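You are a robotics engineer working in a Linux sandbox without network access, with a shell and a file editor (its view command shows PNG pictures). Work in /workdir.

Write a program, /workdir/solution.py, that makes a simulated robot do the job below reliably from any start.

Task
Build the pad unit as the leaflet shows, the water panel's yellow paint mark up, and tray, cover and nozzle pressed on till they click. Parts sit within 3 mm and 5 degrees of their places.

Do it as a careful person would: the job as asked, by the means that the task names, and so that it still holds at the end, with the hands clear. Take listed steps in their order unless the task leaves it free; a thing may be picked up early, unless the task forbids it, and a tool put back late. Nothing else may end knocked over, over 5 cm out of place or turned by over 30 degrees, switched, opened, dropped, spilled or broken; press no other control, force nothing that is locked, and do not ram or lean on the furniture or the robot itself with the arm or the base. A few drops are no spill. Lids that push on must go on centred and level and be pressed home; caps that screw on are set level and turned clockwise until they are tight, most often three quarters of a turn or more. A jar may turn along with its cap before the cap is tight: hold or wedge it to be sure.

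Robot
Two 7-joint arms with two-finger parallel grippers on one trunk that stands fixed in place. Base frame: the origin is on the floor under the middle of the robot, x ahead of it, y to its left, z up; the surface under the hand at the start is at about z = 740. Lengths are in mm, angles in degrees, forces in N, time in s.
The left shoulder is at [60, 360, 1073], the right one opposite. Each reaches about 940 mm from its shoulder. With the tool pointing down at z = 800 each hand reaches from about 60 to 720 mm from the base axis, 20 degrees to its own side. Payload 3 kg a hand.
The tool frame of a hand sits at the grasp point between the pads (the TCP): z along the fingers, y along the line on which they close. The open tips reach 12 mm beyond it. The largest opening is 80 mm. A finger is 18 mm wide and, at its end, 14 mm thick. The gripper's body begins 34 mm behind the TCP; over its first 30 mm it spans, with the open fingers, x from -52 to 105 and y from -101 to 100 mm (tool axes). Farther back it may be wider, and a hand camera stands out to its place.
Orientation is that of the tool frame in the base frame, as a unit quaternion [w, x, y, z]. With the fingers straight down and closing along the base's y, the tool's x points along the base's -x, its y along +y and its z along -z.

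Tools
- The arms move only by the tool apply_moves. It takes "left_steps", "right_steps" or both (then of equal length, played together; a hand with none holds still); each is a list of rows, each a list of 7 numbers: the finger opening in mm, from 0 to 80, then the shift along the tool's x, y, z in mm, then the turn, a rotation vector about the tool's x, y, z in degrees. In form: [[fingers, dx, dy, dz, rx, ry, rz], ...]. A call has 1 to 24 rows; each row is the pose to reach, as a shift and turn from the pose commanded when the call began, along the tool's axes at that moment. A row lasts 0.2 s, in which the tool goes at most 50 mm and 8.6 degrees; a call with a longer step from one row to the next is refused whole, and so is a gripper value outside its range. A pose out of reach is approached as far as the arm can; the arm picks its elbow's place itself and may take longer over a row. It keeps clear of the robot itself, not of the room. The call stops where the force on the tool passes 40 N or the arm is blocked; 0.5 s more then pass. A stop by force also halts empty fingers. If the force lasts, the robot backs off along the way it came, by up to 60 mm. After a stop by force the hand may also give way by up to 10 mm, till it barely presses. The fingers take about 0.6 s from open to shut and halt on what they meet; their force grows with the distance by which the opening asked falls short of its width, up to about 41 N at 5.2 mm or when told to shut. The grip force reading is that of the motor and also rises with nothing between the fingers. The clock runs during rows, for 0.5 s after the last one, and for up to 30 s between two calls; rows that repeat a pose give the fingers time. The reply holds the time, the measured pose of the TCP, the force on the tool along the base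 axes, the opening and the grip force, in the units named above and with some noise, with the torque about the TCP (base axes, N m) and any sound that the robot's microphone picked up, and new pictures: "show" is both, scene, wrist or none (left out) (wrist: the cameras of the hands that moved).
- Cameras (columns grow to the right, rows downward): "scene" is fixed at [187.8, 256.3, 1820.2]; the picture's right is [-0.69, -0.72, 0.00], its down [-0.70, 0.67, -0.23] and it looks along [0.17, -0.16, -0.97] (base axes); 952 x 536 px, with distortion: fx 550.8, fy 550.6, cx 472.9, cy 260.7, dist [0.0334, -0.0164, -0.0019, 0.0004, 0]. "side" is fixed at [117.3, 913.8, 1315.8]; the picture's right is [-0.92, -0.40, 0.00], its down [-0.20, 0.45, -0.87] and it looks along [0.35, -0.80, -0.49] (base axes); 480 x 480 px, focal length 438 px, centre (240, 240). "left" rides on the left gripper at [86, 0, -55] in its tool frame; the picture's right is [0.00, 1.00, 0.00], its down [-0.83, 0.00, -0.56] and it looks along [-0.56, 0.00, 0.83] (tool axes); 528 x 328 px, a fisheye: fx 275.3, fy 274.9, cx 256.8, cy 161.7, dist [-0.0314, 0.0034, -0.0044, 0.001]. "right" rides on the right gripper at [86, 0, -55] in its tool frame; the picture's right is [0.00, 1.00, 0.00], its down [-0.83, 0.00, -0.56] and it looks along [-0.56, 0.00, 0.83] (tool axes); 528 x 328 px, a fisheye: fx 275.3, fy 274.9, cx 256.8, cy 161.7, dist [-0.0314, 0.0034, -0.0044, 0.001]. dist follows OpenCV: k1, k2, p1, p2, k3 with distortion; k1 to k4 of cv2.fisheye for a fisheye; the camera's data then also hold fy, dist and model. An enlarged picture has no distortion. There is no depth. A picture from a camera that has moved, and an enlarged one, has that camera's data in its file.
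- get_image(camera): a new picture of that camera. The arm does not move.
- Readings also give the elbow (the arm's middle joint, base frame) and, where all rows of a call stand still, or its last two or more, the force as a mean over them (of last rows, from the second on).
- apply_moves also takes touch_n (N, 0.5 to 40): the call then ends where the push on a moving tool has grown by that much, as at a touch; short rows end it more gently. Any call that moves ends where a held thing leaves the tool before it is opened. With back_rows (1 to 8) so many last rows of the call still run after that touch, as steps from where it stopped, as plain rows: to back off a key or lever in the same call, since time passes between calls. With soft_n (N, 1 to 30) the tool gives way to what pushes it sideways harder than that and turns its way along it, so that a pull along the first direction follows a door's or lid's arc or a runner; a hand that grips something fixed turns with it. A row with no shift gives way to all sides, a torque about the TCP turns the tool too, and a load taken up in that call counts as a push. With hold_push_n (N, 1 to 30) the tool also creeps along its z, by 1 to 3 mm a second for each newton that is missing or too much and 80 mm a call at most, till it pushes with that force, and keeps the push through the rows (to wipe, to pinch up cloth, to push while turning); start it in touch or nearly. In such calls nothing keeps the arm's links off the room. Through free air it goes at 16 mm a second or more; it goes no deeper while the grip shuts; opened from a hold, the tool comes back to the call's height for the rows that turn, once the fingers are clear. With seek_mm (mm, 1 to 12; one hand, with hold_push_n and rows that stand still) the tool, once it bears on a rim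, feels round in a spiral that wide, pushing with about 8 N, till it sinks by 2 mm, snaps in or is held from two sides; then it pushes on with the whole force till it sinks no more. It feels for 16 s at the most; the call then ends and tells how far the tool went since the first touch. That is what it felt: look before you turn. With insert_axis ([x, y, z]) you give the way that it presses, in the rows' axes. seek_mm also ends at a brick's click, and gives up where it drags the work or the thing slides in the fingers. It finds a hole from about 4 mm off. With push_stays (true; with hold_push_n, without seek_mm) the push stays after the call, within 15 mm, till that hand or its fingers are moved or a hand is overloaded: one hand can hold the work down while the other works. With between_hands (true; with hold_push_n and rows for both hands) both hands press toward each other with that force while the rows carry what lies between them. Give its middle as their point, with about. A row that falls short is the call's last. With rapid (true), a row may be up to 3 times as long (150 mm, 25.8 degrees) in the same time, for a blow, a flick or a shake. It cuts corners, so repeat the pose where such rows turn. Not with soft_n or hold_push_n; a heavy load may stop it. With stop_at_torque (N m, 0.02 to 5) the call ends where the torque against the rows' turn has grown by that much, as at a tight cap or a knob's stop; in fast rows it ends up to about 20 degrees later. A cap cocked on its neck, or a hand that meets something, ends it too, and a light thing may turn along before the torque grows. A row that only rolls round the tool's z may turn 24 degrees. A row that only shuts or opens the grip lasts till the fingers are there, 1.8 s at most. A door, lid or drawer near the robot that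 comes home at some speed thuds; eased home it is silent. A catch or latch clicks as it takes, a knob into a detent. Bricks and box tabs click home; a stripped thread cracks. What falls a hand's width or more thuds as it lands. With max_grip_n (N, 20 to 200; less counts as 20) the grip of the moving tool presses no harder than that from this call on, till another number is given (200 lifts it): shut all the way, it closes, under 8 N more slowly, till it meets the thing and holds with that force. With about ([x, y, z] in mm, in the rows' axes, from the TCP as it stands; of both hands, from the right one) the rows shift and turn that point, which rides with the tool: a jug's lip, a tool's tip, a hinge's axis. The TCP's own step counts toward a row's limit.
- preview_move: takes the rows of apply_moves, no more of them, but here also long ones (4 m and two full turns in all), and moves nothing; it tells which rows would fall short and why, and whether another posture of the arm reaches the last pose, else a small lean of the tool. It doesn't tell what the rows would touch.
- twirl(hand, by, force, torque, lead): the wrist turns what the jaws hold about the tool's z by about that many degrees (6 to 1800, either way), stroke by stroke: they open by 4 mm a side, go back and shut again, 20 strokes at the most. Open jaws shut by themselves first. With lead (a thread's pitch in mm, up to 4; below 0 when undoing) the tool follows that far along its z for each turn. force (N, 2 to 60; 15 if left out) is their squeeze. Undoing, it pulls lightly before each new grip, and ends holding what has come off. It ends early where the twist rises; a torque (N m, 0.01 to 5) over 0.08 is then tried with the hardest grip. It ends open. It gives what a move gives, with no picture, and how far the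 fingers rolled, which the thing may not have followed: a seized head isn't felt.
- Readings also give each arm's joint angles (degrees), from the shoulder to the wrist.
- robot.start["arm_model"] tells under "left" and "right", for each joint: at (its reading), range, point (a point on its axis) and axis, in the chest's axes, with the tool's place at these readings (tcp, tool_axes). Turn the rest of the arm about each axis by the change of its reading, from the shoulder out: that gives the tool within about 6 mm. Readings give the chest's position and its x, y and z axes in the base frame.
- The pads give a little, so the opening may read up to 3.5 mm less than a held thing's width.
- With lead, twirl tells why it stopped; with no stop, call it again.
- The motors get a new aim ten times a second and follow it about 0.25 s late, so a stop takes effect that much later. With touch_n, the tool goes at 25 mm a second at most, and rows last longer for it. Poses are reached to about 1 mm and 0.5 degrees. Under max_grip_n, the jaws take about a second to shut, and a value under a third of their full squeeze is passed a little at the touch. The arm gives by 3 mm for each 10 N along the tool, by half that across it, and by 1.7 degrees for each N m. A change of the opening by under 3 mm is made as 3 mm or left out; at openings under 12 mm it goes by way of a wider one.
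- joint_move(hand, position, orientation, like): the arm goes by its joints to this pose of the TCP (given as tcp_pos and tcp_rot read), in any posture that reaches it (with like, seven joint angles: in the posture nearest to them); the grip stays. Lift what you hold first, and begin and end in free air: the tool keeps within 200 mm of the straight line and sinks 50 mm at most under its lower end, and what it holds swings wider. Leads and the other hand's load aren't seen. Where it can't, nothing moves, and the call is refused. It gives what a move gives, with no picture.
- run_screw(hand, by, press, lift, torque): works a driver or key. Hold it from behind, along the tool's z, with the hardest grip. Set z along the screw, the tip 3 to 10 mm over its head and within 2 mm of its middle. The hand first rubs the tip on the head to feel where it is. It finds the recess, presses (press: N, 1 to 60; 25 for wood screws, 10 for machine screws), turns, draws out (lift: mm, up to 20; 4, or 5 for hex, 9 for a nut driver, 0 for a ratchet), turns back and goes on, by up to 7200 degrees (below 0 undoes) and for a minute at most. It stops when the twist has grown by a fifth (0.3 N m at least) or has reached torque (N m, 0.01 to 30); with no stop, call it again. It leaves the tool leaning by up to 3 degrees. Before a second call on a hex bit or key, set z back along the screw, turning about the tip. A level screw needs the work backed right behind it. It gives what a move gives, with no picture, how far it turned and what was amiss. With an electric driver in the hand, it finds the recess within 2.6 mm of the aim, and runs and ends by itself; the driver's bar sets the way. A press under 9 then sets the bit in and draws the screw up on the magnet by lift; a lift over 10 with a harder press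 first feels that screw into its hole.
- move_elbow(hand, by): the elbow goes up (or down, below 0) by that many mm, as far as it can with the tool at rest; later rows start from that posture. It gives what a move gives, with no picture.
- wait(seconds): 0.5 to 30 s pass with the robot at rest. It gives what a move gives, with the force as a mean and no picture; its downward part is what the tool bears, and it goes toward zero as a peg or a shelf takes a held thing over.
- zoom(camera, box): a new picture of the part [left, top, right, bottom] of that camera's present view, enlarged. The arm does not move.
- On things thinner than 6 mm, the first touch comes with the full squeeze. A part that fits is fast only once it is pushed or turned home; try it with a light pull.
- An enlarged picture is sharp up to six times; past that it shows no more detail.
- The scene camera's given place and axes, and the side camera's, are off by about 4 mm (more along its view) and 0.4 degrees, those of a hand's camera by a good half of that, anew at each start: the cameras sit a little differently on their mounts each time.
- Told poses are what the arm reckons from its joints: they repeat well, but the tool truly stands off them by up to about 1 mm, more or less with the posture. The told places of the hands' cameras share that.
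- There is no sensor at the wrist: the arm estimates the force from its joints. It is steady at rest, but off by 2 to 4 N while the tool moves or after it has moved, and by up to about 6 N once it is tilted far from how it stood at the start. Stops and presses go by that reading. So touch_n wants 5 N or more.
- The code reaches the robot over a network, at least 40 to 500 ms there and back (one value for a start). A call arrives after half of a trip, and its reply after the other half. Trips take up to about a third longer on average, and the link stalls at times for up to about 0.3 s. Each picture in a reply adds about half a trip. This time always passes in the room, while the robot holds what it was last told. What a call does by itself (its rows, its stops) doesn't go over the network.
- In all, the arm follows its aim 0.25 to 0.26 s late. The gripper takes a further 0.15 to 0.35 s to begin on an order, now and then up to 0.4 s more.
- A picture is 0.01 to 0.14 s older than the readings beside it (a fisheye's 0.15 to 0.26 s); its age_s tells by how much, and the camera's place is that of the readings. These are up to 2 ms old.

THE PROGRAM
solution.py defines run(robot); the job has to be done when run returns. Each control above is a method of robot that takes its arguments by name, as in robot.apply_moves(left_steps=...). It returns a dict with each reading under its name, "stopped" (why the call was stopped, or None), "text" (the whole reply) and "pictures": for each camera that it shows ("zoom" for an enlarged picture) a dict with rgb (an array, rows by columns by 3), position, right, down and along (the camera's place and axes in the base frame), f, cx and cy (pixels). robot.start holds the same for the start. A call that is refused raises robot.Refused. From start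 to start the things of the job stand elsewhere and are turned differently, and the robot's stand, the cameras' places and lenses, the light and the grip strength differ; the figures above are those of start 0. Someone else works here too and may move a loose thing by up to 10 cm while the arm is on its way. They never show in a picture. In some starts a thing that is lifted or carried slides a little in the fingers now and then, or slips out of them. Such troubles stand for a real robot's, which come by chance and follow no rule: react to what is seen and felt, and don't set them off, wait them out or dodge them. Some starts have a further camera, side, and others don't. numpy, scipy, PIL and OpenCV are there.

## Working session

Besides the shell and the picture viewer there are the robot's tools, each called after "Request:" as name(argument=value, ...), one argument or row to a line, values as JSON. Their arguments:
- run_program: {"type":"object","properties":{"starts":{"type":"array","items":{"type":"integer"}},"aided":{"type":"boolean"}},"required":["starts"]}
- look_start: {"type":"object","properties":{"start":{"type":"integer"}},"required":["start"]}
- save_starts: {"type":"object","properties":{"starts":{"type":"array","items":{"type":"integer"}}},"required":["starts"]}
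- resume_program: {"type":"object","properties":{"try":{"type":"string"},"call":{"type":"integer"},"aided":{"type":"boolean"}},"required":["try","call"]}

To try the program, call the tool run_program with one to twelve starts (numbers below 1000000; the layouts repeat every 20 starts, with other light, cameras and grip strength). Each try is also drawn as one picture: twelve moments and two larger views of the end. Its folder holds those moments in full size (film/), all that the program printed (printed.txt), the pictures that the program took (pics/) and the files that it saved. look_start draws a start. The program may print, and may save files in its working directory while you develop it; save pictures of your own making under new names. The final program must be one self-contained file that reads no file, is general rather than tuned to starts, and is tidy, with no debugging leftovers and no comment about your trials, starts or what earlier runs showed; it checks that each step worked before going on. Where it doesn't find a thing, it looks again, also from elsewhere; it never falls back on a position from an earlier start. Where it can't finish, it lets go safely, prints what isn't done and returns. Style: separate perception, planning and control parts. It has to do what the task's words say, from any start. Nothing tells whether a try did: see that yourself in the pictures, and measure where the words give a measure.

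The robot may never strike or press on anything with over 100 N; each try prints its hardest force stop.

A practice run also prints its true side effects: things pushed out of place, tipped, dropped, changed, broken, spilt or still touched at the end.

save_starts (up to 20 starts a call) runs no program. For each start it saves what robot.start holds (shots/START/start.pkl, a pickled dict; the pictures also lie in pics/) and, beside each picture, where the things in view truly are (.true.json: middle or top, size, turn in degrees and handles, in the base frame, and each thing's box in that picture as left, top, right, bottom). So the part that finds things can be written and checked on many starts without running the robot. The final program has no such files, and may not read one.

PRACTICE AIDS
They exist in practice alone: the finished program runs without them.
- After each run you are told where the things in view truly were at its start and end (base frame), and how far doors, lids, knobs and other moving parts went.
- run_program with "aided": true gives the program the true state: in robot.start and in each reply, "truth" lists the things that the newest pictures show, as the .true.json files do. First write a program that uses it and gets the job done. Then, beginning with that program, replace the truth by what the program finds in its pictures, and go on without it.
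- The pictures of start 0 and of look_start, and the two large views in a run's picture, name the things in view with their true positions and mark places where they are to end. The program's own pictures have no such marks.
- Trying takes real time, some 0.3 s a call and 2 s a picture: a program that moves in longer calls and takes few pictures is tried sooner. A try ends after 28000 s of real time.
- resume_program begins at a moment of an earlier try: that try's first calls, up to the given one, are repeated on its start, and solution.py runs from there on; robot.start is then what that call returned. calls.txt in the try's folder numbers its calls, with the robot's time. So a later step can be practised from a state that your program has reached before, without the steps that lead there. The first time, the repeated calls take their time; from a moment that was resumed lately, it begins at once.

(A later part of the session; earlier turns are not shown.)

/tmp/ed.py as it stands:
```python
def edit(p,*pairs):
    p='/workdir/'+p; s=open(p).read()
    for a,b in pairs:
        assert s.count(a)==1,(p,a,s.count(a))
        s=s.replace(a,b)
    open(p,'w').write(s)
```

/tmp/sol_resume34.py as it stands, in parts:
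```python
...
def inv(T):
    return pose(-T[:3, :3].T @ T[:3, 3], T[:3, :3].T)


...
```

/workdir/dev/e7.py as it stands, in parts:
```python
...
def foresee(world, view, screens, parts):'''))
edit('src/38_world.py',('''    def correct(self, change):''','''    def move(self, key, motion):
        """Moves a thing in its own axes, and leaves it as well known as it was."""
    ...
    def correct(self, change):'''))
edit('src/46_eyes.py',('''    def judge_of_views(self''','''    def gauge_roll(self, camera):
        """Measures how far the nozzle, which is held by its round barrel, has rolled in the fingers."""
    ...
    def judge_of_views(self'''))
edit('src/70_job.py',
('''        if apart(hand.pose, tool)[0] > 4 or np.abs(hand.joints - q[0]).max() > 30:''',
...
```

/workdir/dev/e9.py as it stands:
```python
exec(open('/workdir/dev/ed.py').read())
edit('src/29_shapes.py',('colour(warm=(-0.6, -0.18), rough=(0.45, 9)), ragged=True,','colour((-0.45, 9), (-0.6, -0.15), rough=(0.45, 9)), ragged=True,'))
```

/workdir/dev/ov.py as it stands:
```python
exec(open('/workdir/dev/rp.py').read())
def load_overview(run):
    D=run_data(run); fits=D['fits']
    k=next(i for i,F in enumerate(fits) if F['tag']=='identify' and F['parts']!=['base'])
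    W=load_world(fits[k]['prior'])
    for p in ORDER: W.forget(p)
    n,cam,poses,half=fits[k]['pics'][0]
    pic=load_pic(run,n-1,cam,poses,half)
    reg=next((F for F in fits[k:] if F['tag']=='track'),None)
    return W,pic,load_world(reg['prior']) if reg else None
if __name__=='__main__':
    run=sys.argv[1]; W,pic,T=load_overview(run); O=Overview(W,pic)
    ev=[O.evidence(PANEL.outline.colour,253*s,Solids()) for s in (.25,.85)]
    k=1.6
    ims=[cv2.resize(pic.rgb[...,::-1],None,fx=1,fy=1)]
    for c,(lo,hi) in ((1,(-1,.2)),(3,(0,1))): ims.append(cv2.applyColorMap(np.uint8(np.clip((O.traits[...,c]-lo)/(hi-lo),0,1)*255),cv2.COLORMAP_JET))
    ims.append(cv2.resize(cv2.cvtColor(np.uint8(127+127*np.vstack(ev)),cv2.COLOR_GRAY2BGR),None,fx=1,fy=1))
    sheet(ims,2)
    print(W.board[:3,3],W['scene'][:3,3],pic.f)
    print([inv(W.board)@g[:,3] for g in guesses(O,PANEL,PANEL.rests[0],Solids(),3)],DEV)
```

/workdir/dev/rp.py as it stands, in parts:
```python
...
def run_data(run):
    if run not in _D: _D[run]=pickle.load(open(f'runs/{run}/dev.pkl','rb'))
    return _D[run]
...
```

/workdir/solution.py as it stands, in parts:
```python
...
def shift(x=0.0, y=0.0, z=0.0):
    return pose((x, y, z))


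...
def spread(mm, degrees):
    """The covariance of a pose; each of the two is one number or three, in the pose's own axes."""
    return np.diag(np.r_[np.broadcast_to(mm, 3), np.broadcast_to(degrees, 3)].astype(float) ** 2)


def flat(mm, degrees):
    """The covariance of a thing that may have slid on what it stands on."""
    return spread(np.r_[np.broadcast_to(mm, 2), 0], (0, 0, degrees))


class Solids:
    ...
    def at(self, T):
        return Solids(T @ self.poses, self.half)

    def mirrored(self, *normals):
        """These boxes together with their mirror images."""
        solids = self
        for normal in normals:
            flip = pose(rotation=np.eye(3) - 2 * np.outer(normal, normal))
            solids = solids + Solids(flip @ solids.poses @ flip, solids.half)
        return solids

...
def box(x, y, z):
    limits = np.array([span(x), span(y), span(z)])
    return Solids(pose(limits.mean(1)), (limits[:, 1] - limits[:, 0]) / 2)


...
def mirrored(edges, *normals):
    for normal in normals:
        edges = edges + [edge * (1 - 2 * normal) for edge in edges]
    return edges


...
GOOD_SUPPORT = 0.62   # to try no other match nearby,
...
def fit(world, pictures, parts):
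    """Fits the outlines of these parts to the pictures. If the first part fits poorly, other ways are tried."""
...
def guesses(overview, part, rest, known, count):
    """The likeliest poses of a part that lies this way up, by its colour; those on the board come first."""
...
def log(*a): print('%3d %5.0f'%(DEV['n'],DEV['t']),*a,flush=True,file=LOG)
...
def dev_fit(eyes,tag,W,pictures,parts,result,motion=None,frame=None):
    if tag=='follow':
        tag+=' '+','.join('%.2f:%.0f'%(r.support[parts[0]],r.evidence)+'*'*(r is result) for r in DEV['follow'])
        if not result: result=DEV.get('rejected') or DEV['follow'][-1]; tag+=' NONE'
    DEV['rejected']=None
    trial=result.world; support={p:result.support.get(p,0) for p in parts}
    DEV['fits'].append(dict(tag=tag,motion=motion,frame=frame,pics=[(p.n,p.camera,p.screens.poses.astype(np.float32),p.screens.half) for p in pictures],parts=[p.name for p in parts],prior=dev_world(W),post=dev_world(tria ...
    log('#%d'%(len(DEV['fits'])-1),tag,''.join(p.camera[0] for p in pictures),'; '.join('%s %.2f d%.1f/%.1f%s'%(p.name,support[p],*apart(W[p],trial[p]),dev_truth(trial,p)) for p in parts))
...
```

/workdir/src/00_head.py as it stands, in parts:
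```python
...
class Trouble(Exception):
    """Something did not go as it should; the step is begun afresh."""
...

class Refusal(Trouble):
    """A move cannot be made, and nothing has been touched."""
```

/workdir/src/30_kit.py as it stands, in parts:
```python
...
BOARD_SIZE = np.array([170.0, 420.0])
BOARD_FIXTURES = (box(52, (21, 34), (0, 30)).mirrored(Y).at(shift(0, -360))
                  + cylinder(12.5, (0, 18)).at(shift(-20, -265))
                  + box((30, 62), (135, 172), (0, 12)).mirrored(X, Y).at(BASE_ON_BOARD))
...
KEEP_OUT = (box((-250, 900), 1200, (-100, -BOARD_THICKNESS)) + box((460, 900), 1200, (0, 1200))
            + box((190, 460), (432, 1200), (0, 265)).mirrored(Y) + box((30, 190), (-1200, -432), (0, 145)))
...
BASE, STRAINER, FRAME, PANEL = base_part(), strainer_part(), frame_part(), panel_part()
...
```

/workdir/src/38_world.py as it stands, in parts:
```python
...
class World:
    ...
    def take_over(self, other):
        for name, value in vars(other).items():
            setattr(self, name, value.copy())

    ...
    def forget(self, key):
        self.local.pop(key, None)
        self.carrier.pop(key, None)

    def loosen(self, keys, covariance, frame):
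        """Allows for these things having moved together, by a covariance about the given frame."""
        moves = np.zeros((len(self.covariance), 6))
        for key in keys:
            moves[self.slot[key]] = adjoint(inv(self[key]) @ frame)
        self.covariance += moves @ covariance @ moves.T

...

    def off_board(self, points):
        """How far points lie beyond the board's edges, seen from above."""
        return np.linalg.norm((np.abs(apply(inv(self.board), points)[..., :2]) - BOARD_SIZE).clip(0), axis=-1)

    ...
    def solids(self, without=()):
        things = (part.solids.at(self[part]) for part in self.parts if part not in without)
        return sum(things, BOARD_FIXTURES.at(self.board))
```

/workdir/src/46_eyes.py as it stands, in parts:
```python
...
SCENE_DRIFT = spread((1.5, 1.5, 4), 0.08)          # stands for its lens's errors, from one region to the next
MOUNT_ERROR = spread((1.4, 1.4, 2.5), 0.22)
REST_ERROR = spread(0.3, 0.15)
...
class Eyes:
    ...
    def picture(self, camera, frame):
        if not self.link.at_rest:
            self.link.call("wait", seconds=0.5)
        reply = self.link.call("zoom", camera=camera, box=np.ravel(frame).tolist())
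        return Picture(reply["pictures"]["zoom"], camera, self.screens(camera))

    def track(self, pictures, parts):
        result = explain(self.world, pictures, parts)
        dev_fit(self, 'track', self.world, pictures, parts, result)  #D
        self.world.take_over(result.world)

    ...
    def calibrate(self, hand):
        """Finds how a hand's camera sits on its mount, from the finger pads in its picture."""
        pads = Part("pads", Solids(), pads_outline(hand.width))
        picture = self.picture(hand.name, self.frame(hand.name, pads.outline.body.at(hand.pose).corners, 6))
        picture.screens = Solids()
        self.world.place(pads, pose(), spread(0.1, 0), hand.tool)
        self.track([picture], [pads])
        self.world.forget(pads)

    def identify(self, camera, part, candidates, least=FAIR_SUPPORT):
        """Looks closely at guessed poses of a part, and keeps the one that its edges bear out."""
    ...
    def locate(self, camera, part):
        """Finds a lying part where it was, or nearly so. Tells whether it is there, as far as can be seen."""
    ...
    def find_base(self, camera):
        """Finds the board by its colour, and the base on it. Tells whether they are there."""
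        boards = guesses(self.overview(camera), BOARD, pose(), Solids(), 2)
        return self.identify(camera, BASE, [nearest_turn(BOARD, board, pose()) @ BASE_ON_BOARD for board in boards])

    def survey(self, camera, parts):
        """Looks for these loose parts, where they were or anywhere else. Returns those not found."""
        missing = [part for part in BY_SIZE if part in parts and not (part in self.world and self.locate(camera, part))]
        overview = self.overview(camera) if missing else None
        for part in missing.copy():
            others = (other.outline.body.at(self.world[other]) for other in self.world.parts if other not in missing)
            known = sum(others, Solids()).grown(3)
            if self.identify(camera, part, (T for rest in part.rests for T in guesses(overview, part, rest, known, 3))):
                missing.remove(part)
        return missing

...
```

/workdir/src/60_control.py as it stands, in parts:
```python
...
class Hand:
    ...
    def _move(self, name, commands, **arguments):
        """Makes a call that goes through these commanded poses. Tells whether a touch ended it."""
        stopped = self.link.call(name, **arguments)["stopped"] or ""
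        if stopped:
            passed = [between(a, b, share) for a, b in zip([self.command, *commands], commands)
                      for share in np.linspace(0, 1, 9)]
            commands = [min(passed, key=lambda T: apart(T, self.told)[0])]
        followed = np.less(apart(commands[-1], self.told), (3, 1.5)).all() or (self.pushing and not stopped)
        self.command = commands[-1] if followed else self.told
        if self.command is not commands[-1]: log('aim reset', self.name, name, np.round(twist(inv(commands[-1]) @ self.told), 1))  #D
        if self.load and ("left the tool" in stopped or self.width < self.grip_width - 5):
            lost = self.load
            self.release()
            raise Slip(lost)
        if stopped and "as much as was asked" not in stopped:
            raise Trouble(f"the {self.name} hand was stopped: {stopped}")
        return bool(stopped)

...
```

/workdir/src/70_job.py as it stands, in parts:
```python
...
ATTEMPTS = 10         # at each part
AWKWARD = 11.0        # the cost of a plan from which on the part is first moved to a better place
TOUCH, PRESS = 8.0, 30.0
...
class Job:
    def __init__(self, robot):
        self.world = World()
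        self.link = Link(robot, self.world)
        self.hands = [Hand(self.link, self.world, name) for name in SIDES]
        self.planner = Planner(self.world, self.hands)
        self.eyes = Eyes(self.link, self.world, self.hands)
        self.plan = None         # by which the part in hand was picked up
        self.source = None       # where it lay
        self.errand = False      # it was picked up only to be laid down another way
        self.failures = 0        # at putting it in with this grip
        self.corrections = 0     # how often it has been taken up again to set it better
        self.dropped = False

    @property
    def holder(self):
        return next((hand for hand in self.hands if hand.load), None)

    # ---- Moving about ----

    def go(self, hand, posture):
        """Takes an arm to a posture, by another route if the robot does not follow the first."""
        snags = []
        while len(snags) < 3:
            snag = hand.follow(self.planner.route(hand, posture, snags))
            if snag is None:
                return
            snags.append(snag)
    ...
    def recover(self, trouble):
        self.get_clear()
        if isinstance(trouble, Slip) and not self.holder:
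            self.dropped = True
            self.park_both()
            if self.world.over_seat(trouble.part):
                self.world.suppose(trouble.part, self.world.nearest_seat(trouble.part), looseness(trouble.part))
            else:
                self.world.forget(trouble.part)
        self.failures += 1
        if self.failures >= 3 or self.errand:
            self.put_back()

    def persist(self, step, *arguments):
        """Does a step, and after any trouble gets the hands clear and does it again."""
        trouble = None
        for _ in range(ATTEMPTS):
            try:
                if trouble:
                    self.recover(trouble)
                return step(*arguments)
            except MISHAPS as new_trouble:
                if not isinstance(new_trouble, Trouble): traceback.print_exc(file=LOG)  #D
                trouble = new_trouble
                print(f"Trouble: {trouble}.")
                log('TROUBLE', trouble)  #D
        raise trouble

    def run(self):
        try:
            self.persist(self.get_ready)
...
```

```bash
cd /workdir; grep -h " track [lr]* base" runs/0[34]*/log.txt | sed 's/T-B\[[^]]*\]//g; s/ y[-0-9.]* t[0-9]*//g; s/ d[0-9.]*\/[0-9.]*//g' | awk '{$1="";$2="";$3="";$4="";print}' | grep " 0\.[0-4]" | head -50; grep -h " track [lr]* base" runs/0[34]*/log.txt | wc -l
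```

```text
    lr base 0.68; strainer 0.74 ; frame 0.82 ; panel 0.79 ; tray 0.81 ; cover 0.84 ; nozzle 0.43
    lr base 0.66; strainer 0.63 ; frame 0.71 ; panel 0.71 ; tray 0.76 ; cover 0.83 ; nozzle 0.48
    lr base 0.60; strainer 0.70 ; frame 0.78 ; panel 0.68 ; tray 0.68 ; cover 0.84 ; nozzle 0.00
    lr base 0.69; strainer 0.75 ; frame 0.74 ; panel 0.48 ; tray 0.63 ; cover 0.87 ; nozzle 0.49
    lr base 0.62; strainer 0.66 ; frame 0.74 ; panel 0.63 ; tray 0.69 ; cover 0.86 ; nozzle 0.00
    lr base 0.62; strainer 0.70 ; frame 0.73 ; panel 0.66 ; tray 0.72 ; cover 0.85 ; nozzle 0.48
    lr base 0.62; strainer 0.70 ; frame 0.80 ; panel 0.55 ; tray 0.77 ; cover 0.86 ; nozzle 0.00
    lr base 0.66; strainer 0.65 ; frame 0.77 ; panel 0.67 ; tray 0.60 ; cover 0.87 ; nozzle 0.45
    lr base 0.68; strainer 0.78 ; frame 0.83 ; panel 0.67 ; tray 0.77 ; cover 0.82 ; nozzle 0.00
    lr base 0.75; strainer 0.59 ; frame 0.71 ; panel 0.70 ; tray 0.69 ; cover 0.83 ; nozzle 0.00
    lr base 0.66; strainer 0.69 ; frame 0.76 ; panel 0.61 ; tray 0.67 ; cover 0.88 ; nozzle 0.00
    lr base 0.63; strainer 0.65 ; frame 0.79 ; panel 0.54 ; tray 0.75 ; cover 0.86 ; nozzle 0.00
    lr base 0.61; strainer 0.80 ; frame 0.69 ; panel 0.67 ; tray 0.65 ; cover 0.70 ; nozzle 0.00
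    lr base 0.70; strainer 0.55 ; frame 0.71 ; panel 0.72 ; tray 0.72 ; cover 0.83 ; nozzle 0.47
    lr base 0.58; strainer 0.75 ; frame 0.71 ; panel 0.49 ; tray 0.60 ; cover 0.86 ; nozzle 0.00
    lr base 0.68; strainer 0.66 ; frame 0.73 ; panel 0.64 ; tray 0.73 ; cover 0.86 ; nozzle 0.44
    lr base 0.64; strainer 0.67 ; frame 0.78 ; panel 0.65 ; tray 0.76 ; cover 0.85 ; nozzle 0.00
    lr base 0.65; strainer 0.81 ; frame 0.77 ; panel 0.63 ; tray 0.74 ; cover 0.88 ; nozzle 0.46
    lr base 0.62; strainer 0.67 ; frame 0.73 ; panel 0.65 ; tray 0.70 ; cover 0.87 ; nozzle 0.00
    lr base 0.63; strainer 0.73 ; frame 0.83 ; panel 0.67 ; tray 0.75 ; cover 0.83 ; nozzle 0.00
    lr base 0.71; strainer 0.62 ; frame 0.72 ; panel 0.56 ; tray 0.76 ; cover 0.83 ; nozzle 0.48
    lr base 0.67; strainer 0.75 ; frame 0.78 ; panel 0.56 ; tray 0.70 ; cover 0.87 ; nozzle 0.00
    lr base 0.63; strainer 0.49 ; frame 0.67 ; panel 0.58 ; tray 0.67 ; cover 0.83 ; nozzle 0.44
    lr base 0.66; strainer 0.77 ; frame 0.84 ; panel 0.63 ; tray 0.74 ; cover 0.84 ; nozzle 0.00
    lr base 0.76; strainer 0.60 ; frame 0.70 ; panel 0.77 ; tray 0.72 ; cover 0.83 ; nozzle 0.47
    lr base 0.62; strainer 0.76 ; frame 0.72 ; panel 0.70 ; tray 0.67 ; cover 0.85 ; nozzle 0.00
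    lr base 0.63; strainer 0.74 ; frame 0.78 ; panel 0.67 ; tray 0.71 ; cover 0.85 ; nozzle 0.00
    lr base 0.70; strainer 0.77 ; frame 0.75 ; panel 0.57 ; tray 0.75 ; nozzle 0.00
    lr base 0.75; strainer 0.57 ; frame 0.70 ; panel 0.62 ; tray 0.68 ; cover 0.85 ; nozzle 0.45
    lr base 0.57; strainer 0.71 ; frame 0.75 ; panel 0.52 ; tray 0.62 ; cover 0.85 ; nozzle 0.00
    lr base 0.63; strainer 0.67 ; frame 0.72 ; panel 0.64 ; tray 0.70 ; cover 0.87 ; nozzle 0.00
    lr base 0.58; strainer 0.68 ; frame 0.67 ; panel 0.63 ; tray 0.72 ; cover 0.84 ; nozzle 0.44
    lr base 0.65; strainer 0.69 ; frame 0.80 ; panel 0.59 ; tray 0.75 ; cover 0.83 ; nozzle 0.00
    lr base 0.69; strainer 0.61 ; frame 0.71 ; panel 0.74 ; tray 0.76 ; cover 0.84 ; nozzle 0.46
    lr base 0.63; strainer 0.67 ; frame 0.73 ; panel 0.64 ; tray 0.67 ; cover 0.86 ; nozzle 0.00
    lr base 0.71; strainer 0.78 ; frame 0.82 ; panel 0.61 ; tray 0.72 ; cover 0.83 ; nozzle 0.00
    lr base 0.68; strainer 0.69 ; frame 0.78 ; panel 0.64 ; tray 0.79 ; cover 0.85 ; nozzle 0.00
    lr base 0.73; strainer 0.77 ; frame 0.75 ; panel 0.00 ; tray 0.60 ; cover 0.89 ; nozzle 0.47
    lr base 0.67; strainer 0.78 ; frame 0.83 ; panel 0.69 ; tray 0.84 ; cover 0.82 ; nozzle 0.00
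    lr base 0.73; strainer 0.58 ; frame 0.70 ; panel 0.66 ; tray 0.75 ; cover 0.83 ; nozzle 0.47
    lr base 0.63; strainer 0.65 ; frame 0.73 ; panel 0.51 ; tray 0.62 ; cover 0.87 ; nozzle 0.44
    lr base 0.71; strainer 0.69 ; frame 0.72 ; panel 0.55 ; tray 0.77 ; cover 0.85 ; nozzle 0.00
    lr base 0.73; strainer 0.56 ; frame 0.73 ; panel 0.66 ; tray 0.69 ; cover 0.84 ; nozzle 0.44
    lr base 0.68; strainer 0.77 ; frame 0.68 ; panel 0.45 ; tray 0.65 ; cover 0.84 ; nozzle 0.00
    lr base 0.63; strainer 0.70 ; frame 0.73 ; panel 0.46 ; tray 0.71 ; cover 0.87 ; nozzle 0.00
    lr base 0.60; strainer 0.72 ; frame 0.70 ; panel 0.66 ; tray 0.77 ; cover 0.86 ; nozzle 0.46
    lr base 0.61; strainer 0.81 ; frame 0.72 ; panel 0.57 ; tray 0.58 ; cover 0.88 ; nozzle 0.45
    lr base 0.67; strainer 0.80 ; frame 0.80 ; panel 0.72 ; tray 0.84 ; cover 0.86 ; nozzle 0.43
    lr base 0.62; strainer 0.77 ; frame 0.68 ; panel 0.48 ; tray 0.65 ; cover 0.84 ; nozzle 0.51
    lr base 0.61; strainer 0.68 ; frame 0.76 ; panel 0.64 ; tray 0.72 ; cover 0.86 ; nozzle 0.00
90
```

```bash
cd /workdir; for r in runs/04[45]_start*; do echo "$r: $(grep -v '^$' $r/printed.txt | head -8 | cut -c1-90 | tr '\n' '|')"; done; grep -l "fingers met" runs/0[34]*/log.txt; cat src/50_planning.py | sed -n 1,150p
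```

```text
runs/044_start137: The pad unit is built.|
runs/044_start138: Trouble: the fingers met something on the way to a part.|Trouble: the tray slipped out of the fingers.|Trouble: the nozzle has rolled in the fingers.|The pad unit is built.|
runs/044_start139: The pad unit is built.|
runs/044_start140: The pad unit is built.|
runs/044_start141: Trouble: the fingers met something on the way to a part.|Trouble: the panel did not sit well.|The pad unit is built.|
runs/044_start142: The pad unit is built.|
runs/044_start143: The pad unit is built.|
runs/044_start144: The pad unit is built.|
runs/044_start145: The pad unit is built.|
runs/044_start146: Trouble: the strainer slipped out of the fingers.|Trouble: the nozzle slipped out of the fingers.|The pad unit is built.|
runs/044_start147: The pad unit is built.|
runs/044_start148: The pad unit is built.|
runs/045_start149: Trouble: the fingers met something on the way to a part.|The pad unit is built.|
runs/045_start150: Trouble: the tray is no longer where it was.|The pad unit is built.|
runs/045_start151: Trouble: the cover slipped out of the fingers.|Trouble: the nozzle slipped out of the fingers.|The pad unit is built.|
runs/045_start152: The pad unit is built.|
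runs/045_start153: Trouble: the strainer has not gone down to its seat.|Trouble: the strainer has not gone down to its seat.|Trouble: the strainer has not gone down to its seat.|Trouble: the strainer has not gone down to its seat.|Trouble: the strainer has not gone down to its seat.|Trouble: the strainer has not gone down to its seat.|Trouble: no free way for the left hand.|Trouble: no free way for the left hand.|
runs/045_start154: The pad unit is built.|
runs/045_start155: Trouble: the cover slipped out of the fingers.|The pad unit is built.|
runs/045_start156: Trouble: the right hand was stopped: stopped (right hand): the force on the tool passed it|Trouble: the right hand was stopped: stopped (right hand): the force on the tool passed it|Trouble: the left hand was stopped: stopped (left hand): the force on the tool passed its |Trouble: the right hand was stopped: stopped (right hand): the force on the tool passed it|Trouble: the right hand was stopped: stopped (right hand): the force on the tool passed it|Trouble: there is no room to grasp the strainer.|Trouble: there is no room to grasp the strainer.|Trouble: the right hand was stopped: stopped (right hand): the force on the tool passed it|
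runs/031_start70/log.txt
runs/033_start56/log.txt
runs/035_start44/log.txt
runs/035_start95/log.txt
runs/038_start106/log.txt
runs/046_start156/log.txt
# ==================================================================================================
# Planning
# ==================================================================================================

LEAST_GAP = 2.0
ROOMY = 30.0          # a gap that counts as plenty
TRAVEL_GAP = 22.0     # the gap kept on the way
BACK_OFF = 80.0       # how far from a grasp the hand stops to look
HOVER = 35.0          # how far above the unit a part is lined up
HAND_OVER = 112.0     # how far above its seat the panel changes hands
SET_DOWN = 60.0       # from how far above the board a part is set down
LAG = 15.0            # how far a part may stay behind the fingertips that slide it
SHORTLIST = 40        # how many candidates are worked out in full


@dataclass
class Plan:
    hand: object
    grasp: Grasp
    cost: float
    pick: np.ndarray             # the posture before the grasp
    target: np.ndarray = None    # where the part is to go
    place: np.ndarray = None     # the posture above that place


def cheapest(plans):
    return min((plan for plan in plans if np.isfinite(plan.cost)), key=lambda plan: plan.cost, default=None)


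def threading(part, grasp):
    """Poses about the unit's mouth by which a part that is held at one end goes in: first the free end,
    drawn back from its wall, then, with that end against its wall, the held one. Each sways as it does."""
    end = np.sign(grasp.tool[1, 3])
    foot = shift(0, end * part.foot[1], part.foot[2])
    stations = np.array([(5, 5, 0), (3, 5, -4), (-10, 5, -4), (-11, 3, part.play[1]), (-14, -10, part.play[1]),
                         (-15, -15, 0)])     # the heights of the free and the held end, and how far out the free one is
    steps = []
    for first, last, count, sway in zip(stations, stations[1:], (4, 24, 5, 24, 4), (0, 3, 0, 1.8, 0)):
        for n in range(1, count + 1):
            free, held, outward = first + (last - first) * n / count
            tilt = turn(X, end * np.degrees((held - free) / (2 * part.foot[1])))
            steps.append(shift(sway * np.sin(np.pi * n / 4), -end * outward, held) @ foot @ tilt @ inv(foot))
    return steps


def righting(part, T):
    """Ways to set the fingertips beside the rim of a part that lies on its side, the shifts by which
    they then tip it over its lower edge, and where it then stands."""
    side = np.sign(T[2, 0])
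    rim, edge = np.multiply(part.rim, (side, 1, 1)), np.multiply(part.foot, (-side, 0, 1))
    beside = shift(9 * side, 0, -FINGER_TIP)
    grasps = [Grasp(pose(rim) @ axes(-side * X, Y) @ turn(Y, tilt) @ beside @ turn(Z, flip), 0, 44)
              for tilt in (-15, 0, 15) for flip in (0, 180)]
    lever, axis = T[:3, :3] @ (rim - edge), np.cross(T[:3, 2], Z)
    upright = pose(apply(T, edge), (turn(axis, angle_between(T[:3, 2], Z)) @ T)[:3, :3]) @ pose(-edge)
    return grasps, [pose(apply(turn(axis, angle), lever) - lever) for angle in range(2, 60, 2)], upright


def perches(part, T):
    """Ways to hold the fingertips just above the middle of a long part, however it lies."""
    solids = part.solids.at(T)
    above = pose((*solids.middle[:2, 3], solids.corners[:, 2].max())) @ axes(-Z, T[:3, 1])
    return [Grasp(inv(T) @ above @ turn(Y, tilt) @ shift(z=-FINGER_TIP - 4) @ turn(Z, flip), 0, 44, abs(tilt) / 15)
            for tilt in (0, -12, 12, -22, 22) for flip in (0, 180)]


class Planner:
    """Finds grasps, viewpoints and routes that keep the arms clear of everything."""

    def __init__(self, world, hands):
        self.world, self.hands = world, hands
        self.tried = []          # tool poses of grasps, so that one that fails is not chosen again and again

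    def obstacles(self, hand, without=(), other_arm=True):
        solids = ROBOT_STAND
        if BASE in self.world:
            solids += self.world.solids((*without, hand.load))
            solids += sum(self.world.taken_plots, KEEP_OUT).at(self.world.board)
        else:
            solids += box((250, 1200), 1200, (0, BOARD_TOP + 258))
        return solids + self.other(hand).solids() if other_arm else solids

    def other(self, hand):
        return next(other for other in self.hands if other is not hand)

    @staticmethod
    def link_clearance(arm, q, obstacles):
        """The least gap of the links from the elbow on, at each posture."""
        balls = arm.balls(q)[:, 3:].reshape(-1, 3)
        return (obstacles.distances(balls).min(0).reshape(len(q), -1) - arm.RADII[3:]).min(1)

    def clearance(self, arm, q, moving, obstacles):
        return np.minimum(obstacles.clearance(moving, arm.forward(q)[0], ROOMY), self.link_clearance(arm, q, obstacles))

    @staticmethod
    def postures(arm, tools):
        """The easiest posture for each tool pose, and its margin."""
        seeds = [arm.middle + [0, 0, 0, 0, roll, 0, 0] for roll in (-60, 60)]
        q, margin = arm.solve(np.repeat(tools, 2, 0), np.tile(seeds, (len(tools), 1)), 30, easy=True)
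        best = 2 * np.arange(len(tools)) + (arm.strain(q) + 25 / margin.clip(0.1, 35)).reshape(-1, 2).argmin(1)
        return q[best], margin[best]

    def strokes(self, arm, starts, ends, openings, obstacles):
        """The cost of each straight move of the tool, and the posture to begin it in."""
        starts, ends = np.array(starts), np.array(ends)
        stations = np.array([starts + (ends - starts) * share for share in (0, 0.5, 0.8, 1)])
        room, cost, first = np.full(len(ends), ROOMY), np.full(len(ends), np.inf), np.zeros((len(ends), 7))
        for T, opening in itertools.product(stations[::-1], np.unique(openings)):
            same = (openings == opening) & (room > LEAST_GAP)
            room[same] = np.minimum(room[same], obstacles.clearance(closing_solids(opening), T[same], ROOMY))

        def weigh(which, start):
            q, margin, gap = start, np.inf, room[which]
            for T in stations:
                q, reached = arm.solve(T[which], q, 5)
                margin, gap = np.minimum(margin, reached), np.minimum(gap, self.link_clearance(arm, q, obstacles))
            total = 20 / gap.clip(0.1) + 25 / margin.clip(0.1, 35) + arm.strain(q) / 2
            better = (gap > LEAST_GAP) & (margin > 5) & (total < cost[which])
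            cost[which[better]], first[which[better]] = total[better], start[better]
            return (margin > -90) & ((gap < room[which] - 3) | (margin < 20))

        free = np.flatnonzero(room > LEAST_GAP)
        if len(free):
            q = self.postures(arm, starts[free])[0]
            cramped = weigh(free, q)
            for angle in (-30, -15, 15, 30) if cramped.any() else ():
                weigh(free[cramped], arm.solve(starts[free[cramped]], arm.swivelled(q[cramped], angle))[0])
        return cost, first

    def grasp_costs(self, hand, grasps, places, obstacles, lift=None):
        """The cost and the first posture for each grasp (rows) at each of the part's places (columns).

        The hand comes along its fingers to take the part, or from `lift` mm above to leave it."""
        stances = [grasp.stance(lift is None) for grasp in grasps]
        ends = (np.array(places) @ np.array([tool for tool, _ in stances])[:, None]).reshape(-1, 4, 4)
        starts = ends @ shift(z=-BACK_OFF) if lift is None else shift(z=lift) @ ends
        openings = np.repeat([opening for _, opening in stances], len(places))
        cost, q = self.strokes(hand.arm, starts, ends, openings, obstacles)
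        for tool in self.tried:
            cost += 1.5 * (np.abs((ends - tool)[:, :3] @ np.diag([25, 25, 25, 1])).max((1, 2)) < 7)
        return cost.reshape(len(grasps), -1), q.reshape(len(grasps), -1, 7)

    def equal_turns(self, part):
        """The turns that make no difference to the part as it stands."""
        upright = angle_between(self.world[part][:3, 2], Z) < 10
        return [turn(Z, angle) for angle in (part.turns if upright else (0,))]

    def seats(self, part):
        """Where the hand that picks a part up may bring it, and from how far above it comes there."""
        stop = HAND_OVER if part.second_grasps else 0
```

```bash
cd /workdir; export OMP_NUM_THREADS=1; cat > /tmp/q.py <<'E'
exec(open('/workdir/dev/ov.py').read().split("if __name__")[0])
runs=pickle.load(open('/tmp/ov2.pkl','rb'))[0]; R=[]; S=[]
for run in runs:
    W,pic,T=load_overview(run)
    if PANEL in T:
        L=inv(T.board)@T[PANEL]; R.append([*L[:3,3],np.degrees(np.arctan(L[1,2]/L[0,2]))])
        S.append(max(F['support']['panel'] for F in run_data(run)['fits'][:40] if F['tag']=='identify' and F['parts']==['panel']))
print(np.percentile(R,[0,2,10,50,90,98,100],axis=0)); print(np.percentile(S,[0,2,10,50,90]))
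E
python /tmp/q.py; sed -n 150,336p src/50_planning.py
```

```text
[[-112.09 -359.81  125.28  -89.44]
 [  -0.93 -359.34  125.75   -5.41]
 [  -0.4  -358.65  126.06   -0.47]
 [   0.15 -358.08  126.37   -0.19]
 [   1.01 -356.93  126.75    0.43]
 [   1.85 -354.98  127.08    0.58]
 [   2.75  -21.9   127.14    1.2 ]]
[0.61 0.69 0.81 0.83 0.87]
        stop = HAND_OVER if part.second_grasps else 0
        seat = shift(z=stop) @ self.world.seat(part)
        return [seat @ turn(Z, angle) for angle in part.turns], part.depth - stop + HOVER

    def transfer(self, part, grasps, hands, targets, lift):
        """The best way to take the part from where it is to one of the targets."""
        plans, here, turns = [], self.world[part], self.equal_turns(part)
        for hand in hands if len(targets) else ():
            obstacles = self.obstacles(hand, [part], other_arm=False)
            pick, before = self.grasp_costs(hand, grasps, [here @ same for same in turns], obstacles)
            pick += [[grasp.cost + max(0, -hand.side * grasp.tool[1, 3]) / 80] for grasp in grasps]
            best = np.transpose(np.unravel_index(pick.argsort(None)[:SHORTLIST], pick.shape))
            best = [(i, j) for i, j in best if np.isfinite(pick[i, j])]
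            if best:
                turned = [replace(grasps[i], tool=turns[j] @ grasps[i].tool) for i, j in best]
                place, above = self.grasp_costs(hand, turned, targets, obstacles, lift)
                for (i, j), grasp, costs, postures in zip(best, turned, place, above):
                    costs = pick[i, j] + costs + np.abs(postures - before[i, j]).max(1) / 150
                    k = costs.argmin()
                    plans.append(Plan(hand, grasp, costs[k], before[i, j], targets[k], postures[k]))
                    plans[-1].parts = (grasp.cost, pick[i, j] - grasp.cost, costs[k] - pick[i, j])  #D
        return cheapest(plans)

    def reach(self, part, place, grasps, hands, onward=None):
        """The best way to put a hand to a part at a place, and then, if so asked, to shift it onward.

        The other arm is taken to make way, unless it holds the part."""
        plans = []
        tools, openings = place @ np.array([grasp.tool for grasp in grasps]), [grasp.opening for grasp in grasps]
        for hand in hands:
            cost, q = self.grasp_costs(hand, grasps, [place], self.obstacles(hand, [part], self.other(hand).load))
            if onward is not None:
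                obstacles = self.obstacles(hand, [part], other_arm=False)
                cost[:, 0] += self.strokes(hand.arm, tools, onward @ tools, openings, obstacles)[0]
            plans += [Plan(hand, grasp, cost[i, 0] + grasp.cost, q[i, 0]) for i, grasp in enumerate(grasps)]
        return cheapest(plans)

    def has_room(self, part, place, gap):
        """Tells whether a part would lie safely on the board at a place, with this gap about it."""
        middle = apply(inv(self.world.board) @ place, part.solids.middle[:3, 3])
        room = self.world.solids([part]).clearance(part.solids, place[None], ROOMY)[0]
        return room > gap and (np.abs(middle[:2]) < BOARD_SIZE - ROOMY).all()

    def handling(self, part, place):
        """The best way to put a hand to a part that lies so: to lift it, or if it lies on its side, to tip it."""
        if abs(place[2, 2]) > 0.9:
            return self.reach(part, place, part.grasps if place[2, 2] > 0 else part.under_grasps, self.hands)
        grasps, arc, upright = righting(part, place)
        return self.reach(part, place, grasps, self.hands, arc[-1]) if self.has_room(part, upright, LEAST_GAP) else None

    def slide(self, part):
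        """The best way to set the fingertips on a part and slide it to where it can be handled. The plan's
        target is that shift."""
        here, others, options = self.world[part], self.world.solids([part]), []
        for heading, length in itertools.product(range(0, 360, 10), (10, 20, 30, 45, 60, 90, 130, 190, 250)):
            path = np.array([pose(direction(heading) * way) for way in np.linspace(0, length + LAG, 13)])
            gaps = others.clearance(part.solids, path @ here, 2 * LEAST_GAP)
            if gaps.min() > gaps[0] - 1 and self.has_room(part, path[-1] @ here, 3 * LEAST_GAP):
                if onward := self.handling(part, pose(direction(heading) * length) @ here):
                    options.append((onward.cost + length / 100, path[-1]))
        for _, move in sorted(options, key=lambda option: option[0]):
            if plan := self.reach(part, here, perches(part, here), self.hands, shift(z=-30) @ move):
                return replace(plan, target=move)
        return None

    def meeting(self, hand):
        """Where a hand best holds out its load, low over the board, for the other to take it from the
        opposite side; with the posture for that."""
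        part, helper = hand.load, self.other(hand)
        spots = [apply(self.world.board, (x, 0, z)) * (1, 0, 1) + y * Y
                 for x in (-150, -100, -50) for y in (-150, 0, 150) for z in (150, 220, 300, 480)]
        places = np.array([pose(spot) @ turn(Z, yaw) @ axes(helper.side * Y, Z) @ turn(Z, roll)
                           for spot in spots for yaw in (-35, 0, 35) for roll in range(0, 360, 45)])
        obstacles = self.obstacles(hand, [part], other_arm=False)
        places = places[obstacles.clearance(part.solids, places, 2 * ROOMY) > ROOMY]
        (cost,), (postures,) = self.grasp_costs(hand, [hand.grasp], places, obstacles)
        cost += places[:, 2, 3] / 100
        best = cost.argsort()[:3 * SHORTLIST]
        cost = cost[best] + self.grasp_costs(helper, part.grasps[::3], places[best], obstacles)[0].min(0)
        log('meeting', np.round(np.sort(cost)[:5], 1), np.round(places[best[cost.argmin()]], 1).tolist())  #D
        if not np.isfinite(cost.min()):
            raise Trouble(f"the {part.name} cannot be handed over")
        return places[best[cost.argmin()]], postures[best[cost.argmin()]]

    def free_places(self, part):
        """Places on the board with room about them, from which the part is easily mounted."""
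        here, (targets, lift) = self.world[part], self.seats(part)
        heading = np.degrees(np.arctan2(-here[0, 1], here[1, 1]))
        places = np.array([shift(*apply(self.world.board, (x, y, 0))) @ turn(Z, heading + angle) @ part.rests[0]
                           for x in range(-120, 121, 40) for y in range(-360, 361, 40) for angle in range(0, 360, 45)])
        rim = box((170, 400), 600, (0, 99)).mirrored(X) + box(400, (420, 600), (0, 99)).mirrored(Y)
        on_board = rim.at(self.world.board).clearance(part.solids, places, 20) > 10
        room = self.world.solids([part]).clearance(part.solids, places, 90) * on_board
        way = np.linalg.norm(places[:, :3, 3] - here[:3, 3], axis=1)
        places = [places[i] for i in np.argsort(way / 10 - room)[:2 * SHORTLIST] if room[i] > 15]
        if len(self.equal_turns(part)) > 8:
            return places
        cost = np.full(len(places), np.inf)
        for hand in self.hands if places else ():
            obstacles = self.obstacles(hand, [part], other_arm=False)
            mounting = self.grasp_costs(hand, part.grasps, targets, obstacles, lift)[0].min(1, keepdims=True)
            mounting += [[grasp.cost] for grasp in part.grasps]
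            cost = np.minimum(cost, (self.grasp_costs(hand, part.grasps, places, obstacles)[0] + mounting).min(0))
        return [place for place, own in zip(places, cost) if own < cost.min() + 2]

    def viewpoints(self, hand, target, distances, elevations, judge, keep_clear=Solids()):
        """Postures from which the hand's camera looks at the target, the best first.

        `judge` gives the cost of a view by the camera's pose."""
        ways = [direction(heading, elevation) for heading in range(0, 360, 20) for elevation in elevations]
        mounts = [turn(Z, roll) @ turn(X, -8) @ inv(CAMERA_MOUNT) for roll in (0, 90, 180, 270)]
        tools = np.array([pose(target + way * distance) @ axes(-way, Z) @ mount
                          for way in ways for distance in distances for mount in mounts])
        obstacles, moving = self.obstacles(hand) + keep_clear, hand.tool_solids()
        cost, q = np.full(len(tools), np.inf), np.zeros((len(tools), 7))
        free = np.flatnonzero(obstacles.clearance(moving, tools, ROOMY) > TRAVEL_GAP + 5)
        if len(free):
            q[free], margin = self.postures(hand.arm, tools[free])
            good = (margin > 8) & (self.link_clearance(hand.arm, q[free], obstacles) > TRAVEL_GAP + 5)
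            cost[free] = np.where(good, 25 / margin.clip(1, 35) + hand.arm.strain(q[free]), np.inf)
        easier = 4 * np.arange(len(cost) // 4) + cost.reshape(-1, 4).argmin(1)
        easier = easier[np.isfinite(cost[easier])]
        cost = cost[easier] + [judge(tool @ CAMERA_MOUNT) for tool in tools[easier]]
        log('views', hand.name, len(easier), [(np.round((tools[easier[i]] @ CAMERA_MOUNT)[:3, 3] - target).astype(int).tolist(), round(float(judge(tools[easier[i]] @ CAMERA_MOUNT)), 1), round(float(cost[i]), 1)) for i in cost.argsort()[:3]])  #D
        return q[easier[cost.argsort()]]

    def way_out(self, hand):
        """Where a short straight move takes the hand to be clear of things; None if it is clear."""
        obstacles, moving, here = self.obstacles(hand), hand.tool_solids(), hand.pose
        if self.clearance(hand.arm, hand.joints[None], moving, obstacles)[0] > TRAVEL_GAP:
            return None
        back = -here[:3, 2]
        ways = unit([back, Z, back + Z, back - X, Z - X, Z + X, back + hand.side * Y])
        tools = np.array([shift(*way * length) @ here for way in ways for length in np.linspace(5, BACK_OFF, 8)])
        q, margin = hand.arm.solve(tools, hand.joints)
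        gaps = np.reshape([obstacles.clearance(moving, tools, ROOMY),
                           self.link_clearance(hand.arm, q, obstacles).clip(max=ROOMY)], (2, len(ways), -1))
        merit = (gaps.mean(2) + 10 * gaps.min(2).clip(max=LEAST_GAP)).sum(0) + 100 * (margin[7::8] > 0)
        merit[0] += 8
        return tools[8 * merit.argmax() + 7]

    def route(self, hand, goal, shunned=()):
        """Postures from the present one to the goal, with free straight lines between them that pass
        none of the shunned postures."""
        arm, obstacles, moving = hand.arm, self.obstacles(hand), hand.tool_solids()
        nodes = np.array([hand.joints, goal])
        ends = arm.forward(nodes)[0][:, :3, 3]
        at_ends = self.clearance(arm, nodes, moving, obstacles)

        def free(a, b):
            q = np.linspace(a, b, int(np.abs(a - b).max() / 2) + 3)
            if any(np.abs(q - posture).max(1).min() < 8 for posture in shunned):
                return False
            away = np.linalg.norm(arm.forward(q)[0][:, None, :3, 3] - ends, axis=2)
            needed = np.minimum(TRAVEL_GAP, (at_ends - 1 - 0.2 * np.abs(at_ends) + 0.1 * away).min(1))
            return (self.clearance(arm, q, moving, obstacles) >= needed).all()

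        if free(*nodes):
            return nodes
        sideways = (*itertools.product((0, -90, -180), (0, 140)), (60, 0), (0, -70))
        offsets = [shift(x, y * hand.side, z) for x, y in sideways for z in (0, 60, 140, 240, 340)]
        seeds = np.linspace(*nodes, 5)
        detours = np.array([offset @ T for T in arm.forward(seeds)[0] for offset in offsets])
        q, margin = arm.solve(detours, np.repeat(seeds, len(offsets), 0), 20)
        nodes = np.r_[nodes, q[(margin > 5) & (self.clearance(arm, q, moving, obstacles) > TRAVEL_GAP)]]
        tips = arm.forward(nodes)[0][:, :3, 3]
        length = np.linalg.norm(tips[:, None] - tips, axis=2) + 2 * np.abs(nodes[:, None] - nodes).max(2) + 40
        queue, done = [(0.0, 0.0, [0])], set()
        for _ in range(2000):
            while queue and queue[0][2][-1] in done:
                heapq.heappop(queue)
            if not queue:
                break
            _, cost, path = heapq.heappop(queue)
            last = path[-1]
            if len(path) > 1 and not free(nodes[path[-2]], nodes[last]):
                continue
            if last == 1:
                return nodes[path]
            done.add(last)
            for n in set(range(len(nodes))) - done:
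                so_far = cost + length[last, n]
                heapq.heappush(queue, (so_far + 1.5 * length[n, 1] * (n != 1), so_far, path + [n]))
        log('route', at_ends, len(nodes), len(done), np.round(nodes[:2]))  #D
        raise Refusal(f"no free way for the {hand.name} hand")
```

```bash
cd /workdir; cat runs/045_start153/printed.txt | cut -c1-200; grep -v zoom runs/045_start153/calls.txt | tail -40 | cut -c1-150 | awk '{printf "%s | ", $0}'; ls runs/045_start153/film
```

```text
Trouble: the strainer has not gone down to its seat.
Trouble: the strainer has not gone down to its seat.
Trouble: the strainer has not gone down to its seat.
Trouble: the strainer has not gone down to its seat.
Trouble: the strainer has not gone down to its seat.
Trouble: the strainer has not gone down to its seat.
Trouble: no free way for the left hand.
Trouble: no free way for the left hand.
Trouble: the fingers met something on the way to a part.
Trouble: the strainer has not gone down to its seat.
Not mounted: strainer, frame, panel, tray, cover, nozzle
262 352.8 s apply_moves | 263 354.0 s wait | 265 355.4 s joint_move | 266 356.6 s wait | 268 359.1 s apply_moves | 269 361.7 s apply_moves | 270 363.4 s apply_moves | 271 365.9 s apply_moves | 272 367.1 s wait | 274 371.1 s apply_moves | 275 372.5 s joint_move | 276 373.7 s wait | 278 375.8 s apply_moves | 279 377.7 s apply_moves | 280 380.8 s apply_moves | 281 382.0 s wait | 283 383.9 s apply_moves | 284 386.4 s apply_moves | 285 387.8 s apply_moves | 286 390.3 s apply_moves | 287 391.5 s wait | 289 393.7 s joint_move | 290 395.0 s joint_move | 291 396.1 s wait | 295 400.7 s apply_moves | 296 401.9 s wait | 299 405.3 s apply_moves | 300 406.5 s wait | 303 409.9 s apply_moves | 304 411.3 s joint_move | 305 412.9 s joint_move |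 306 414.1 s wait | 308 416.6 s apply_moves | 309 419.1 s apply_moves | 310 420.9 s apply_moves | 311 423.4 s apply_moves | 312 426.1 s joint_move | 313 428.7 s joint_move | 314 430.4 s joint_move | 315 432.1 s apply_moves | 00_0s.png
01_23s.png
02_49s.png
03_68s.png
04_93s.png
05_117s.png
06_150s.png
07_190s.png
08_239s.png
09_284s.png
10_353s.png
11_432s.png
```

View /workdir/runs/045_start153/film.png

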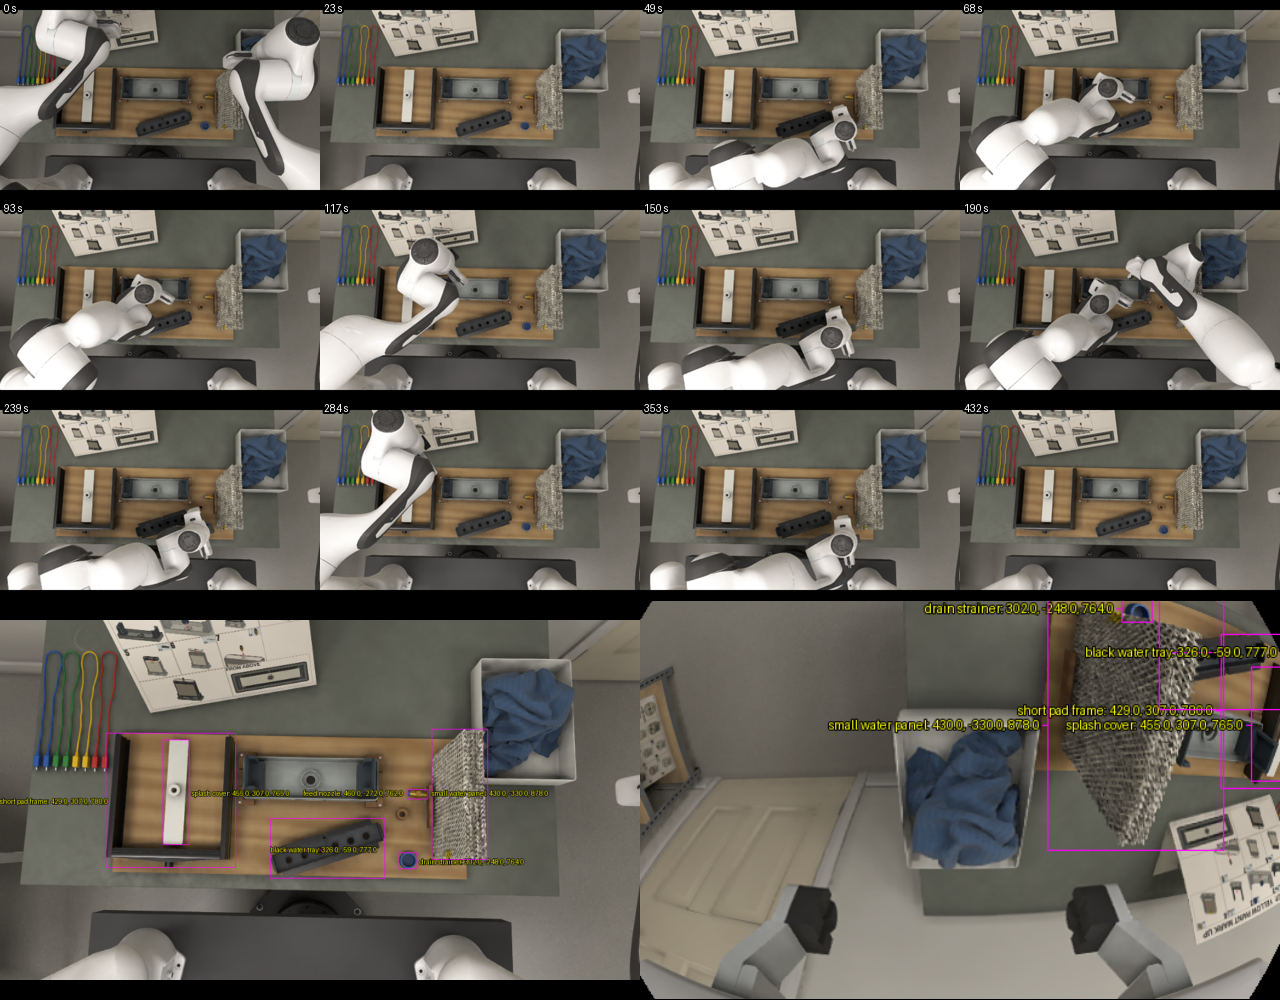

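```bash
cd /workdir; cat > dev/e10.py <<'E'
exec(open('/workdir/dev/ed.py').read())
edit('src/00_head.py',
('''class Refusal(Trouble):''','''class Knock(Trouble):
    """An arm has run into something on what was taken for a free way."""


class Refusal(Trouble):'''))
edit('src/30_kit.py',
('''BOARD_FIXTURES = (box(52, (21, 34), (0, 30)).mirrored(Y).at(shift(0, -360))
''','''RACK = shift(0, -359)      # which holds the water panel upright
BOARD_FIXTURES = (box(52, (21, 34), (0, 30)).mirrored(Y).at(RACK)
'''))
edit('src/38_world.py',
('''    def off_board(self, points):''','''    @property
    def rack(self):
        """The pose of a panel that stands in the board's rack."""
        return self.board @ RACK @ PANEL.rests[0]

    def off_board(self, points):'''))
edit('src/46_eyes.py',
('MOUNT_ERROR = spread((1.4, 1.4, 2.5), 0.22)','MOUNT_ERROR = spread((2.5, 2.5, 6), 0.22)'),
('''        """Finds how a hand's camera sits on its mount, from the finger pads in its picture."""
''','''        """Finds how a hand's camera sits on its mount, from the finger pads in its picture. If they show
        poorly, that is left to later pictures."""
'''),
('pads.outline.body.at(hand.pose).corners, 6))','pads.outline.body.at(hand.pose).corners, 10))'),
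('''        self.track([picture], [pads])
        self.world.forget(pads)
''','''        result = fit(self.world, [picture], [pads])
        dev_fit(self, 'track', self.world, [picture], [pads], result)  #D
        if result.support[pads] >= GOOD_SUPPORT:
            self.world.take_over(result.world)
        self.world.forget(pads)
'''),
('''            if self.identify(camera, part, (T for rest in part.rests for T in guesses(overview, part, rest, known, 3))):
                missing.remove(part)
''','''            anywhere = (T for rest in part.rests for T in guesses(overview, part, rest, known, 3))
            in_rack = part is PANEL and self.identify(camera, part, [self.world.rack], GOOD_SUPPORT)
            if in_rack or self.identify(camera, part, anywhere):
                missing.remove(part)
'''))
edit('src/50_planning.py',
('''            solids += sum(self.world.taken_plots, KEEP_OUT).at(self.world.board)
''','''            solids += sum(self.world.taken_plots, KEEP_OUT).at(self.world.board)
            if PANEL not in self.world:
                solids += PANEL.solids.at(self.world.rack)
'''))
edit('src/60_control.py',
('''            raise Trouble(f"the {self.name} hand was stopped: {stopped}")''',
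'''            raise (Trouble if "touch_n" in arguments else Knock)(f"the {self.name} hand was stopped: {stopped}")'''))
edit('src/70_job.py',
('''AWKWARD = 11.0 ''','''MOST_KNOCKS = 3       # after which the job is given up
AWKWARD = 11.0 '''),
('''        self.dropped = False

    @property''','''        self.dropped = False
        self.knocks = 0

    @property'''),
('''        self.failures += 1
        if self.failures >= 3''','''        if isinstance(trouble, Knock) and BASE in self.world and not self.eyes.locate("scene", BASE):
            self.eyes.find_base("scene")
        self.failures += 1
        if self.failures == 2 and self.holder:
            self.world.loosen([BASE], flat(3, 0.5), self.world[BASE])
        if self.failures >= 3'''),
('''                log('TROUBLE', trouble)  #D
''','''                log('TROUBLE', trouble)  #D
                self.knocks += isinstance(trouble, Knock)
                if self.knocks >= MOST_KNOCKS:
                    break
'''))
E
python dev/e10.py && ./build.sh dev && python -m py_compile solution.py && grep -n "def track" -A4 src/46_eyes.py; grep -c "self.track" src/46_eyes.py
```

```text
2685 solution.py
61:    def track(self, pictures, parts):
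62-        result = explain(self.world, pictures, parts)
63-        dev_fit(self, 'track', self.world, pictures, parts, result)  #D
64-        self.world.take_over(result.world)
65-
2
```

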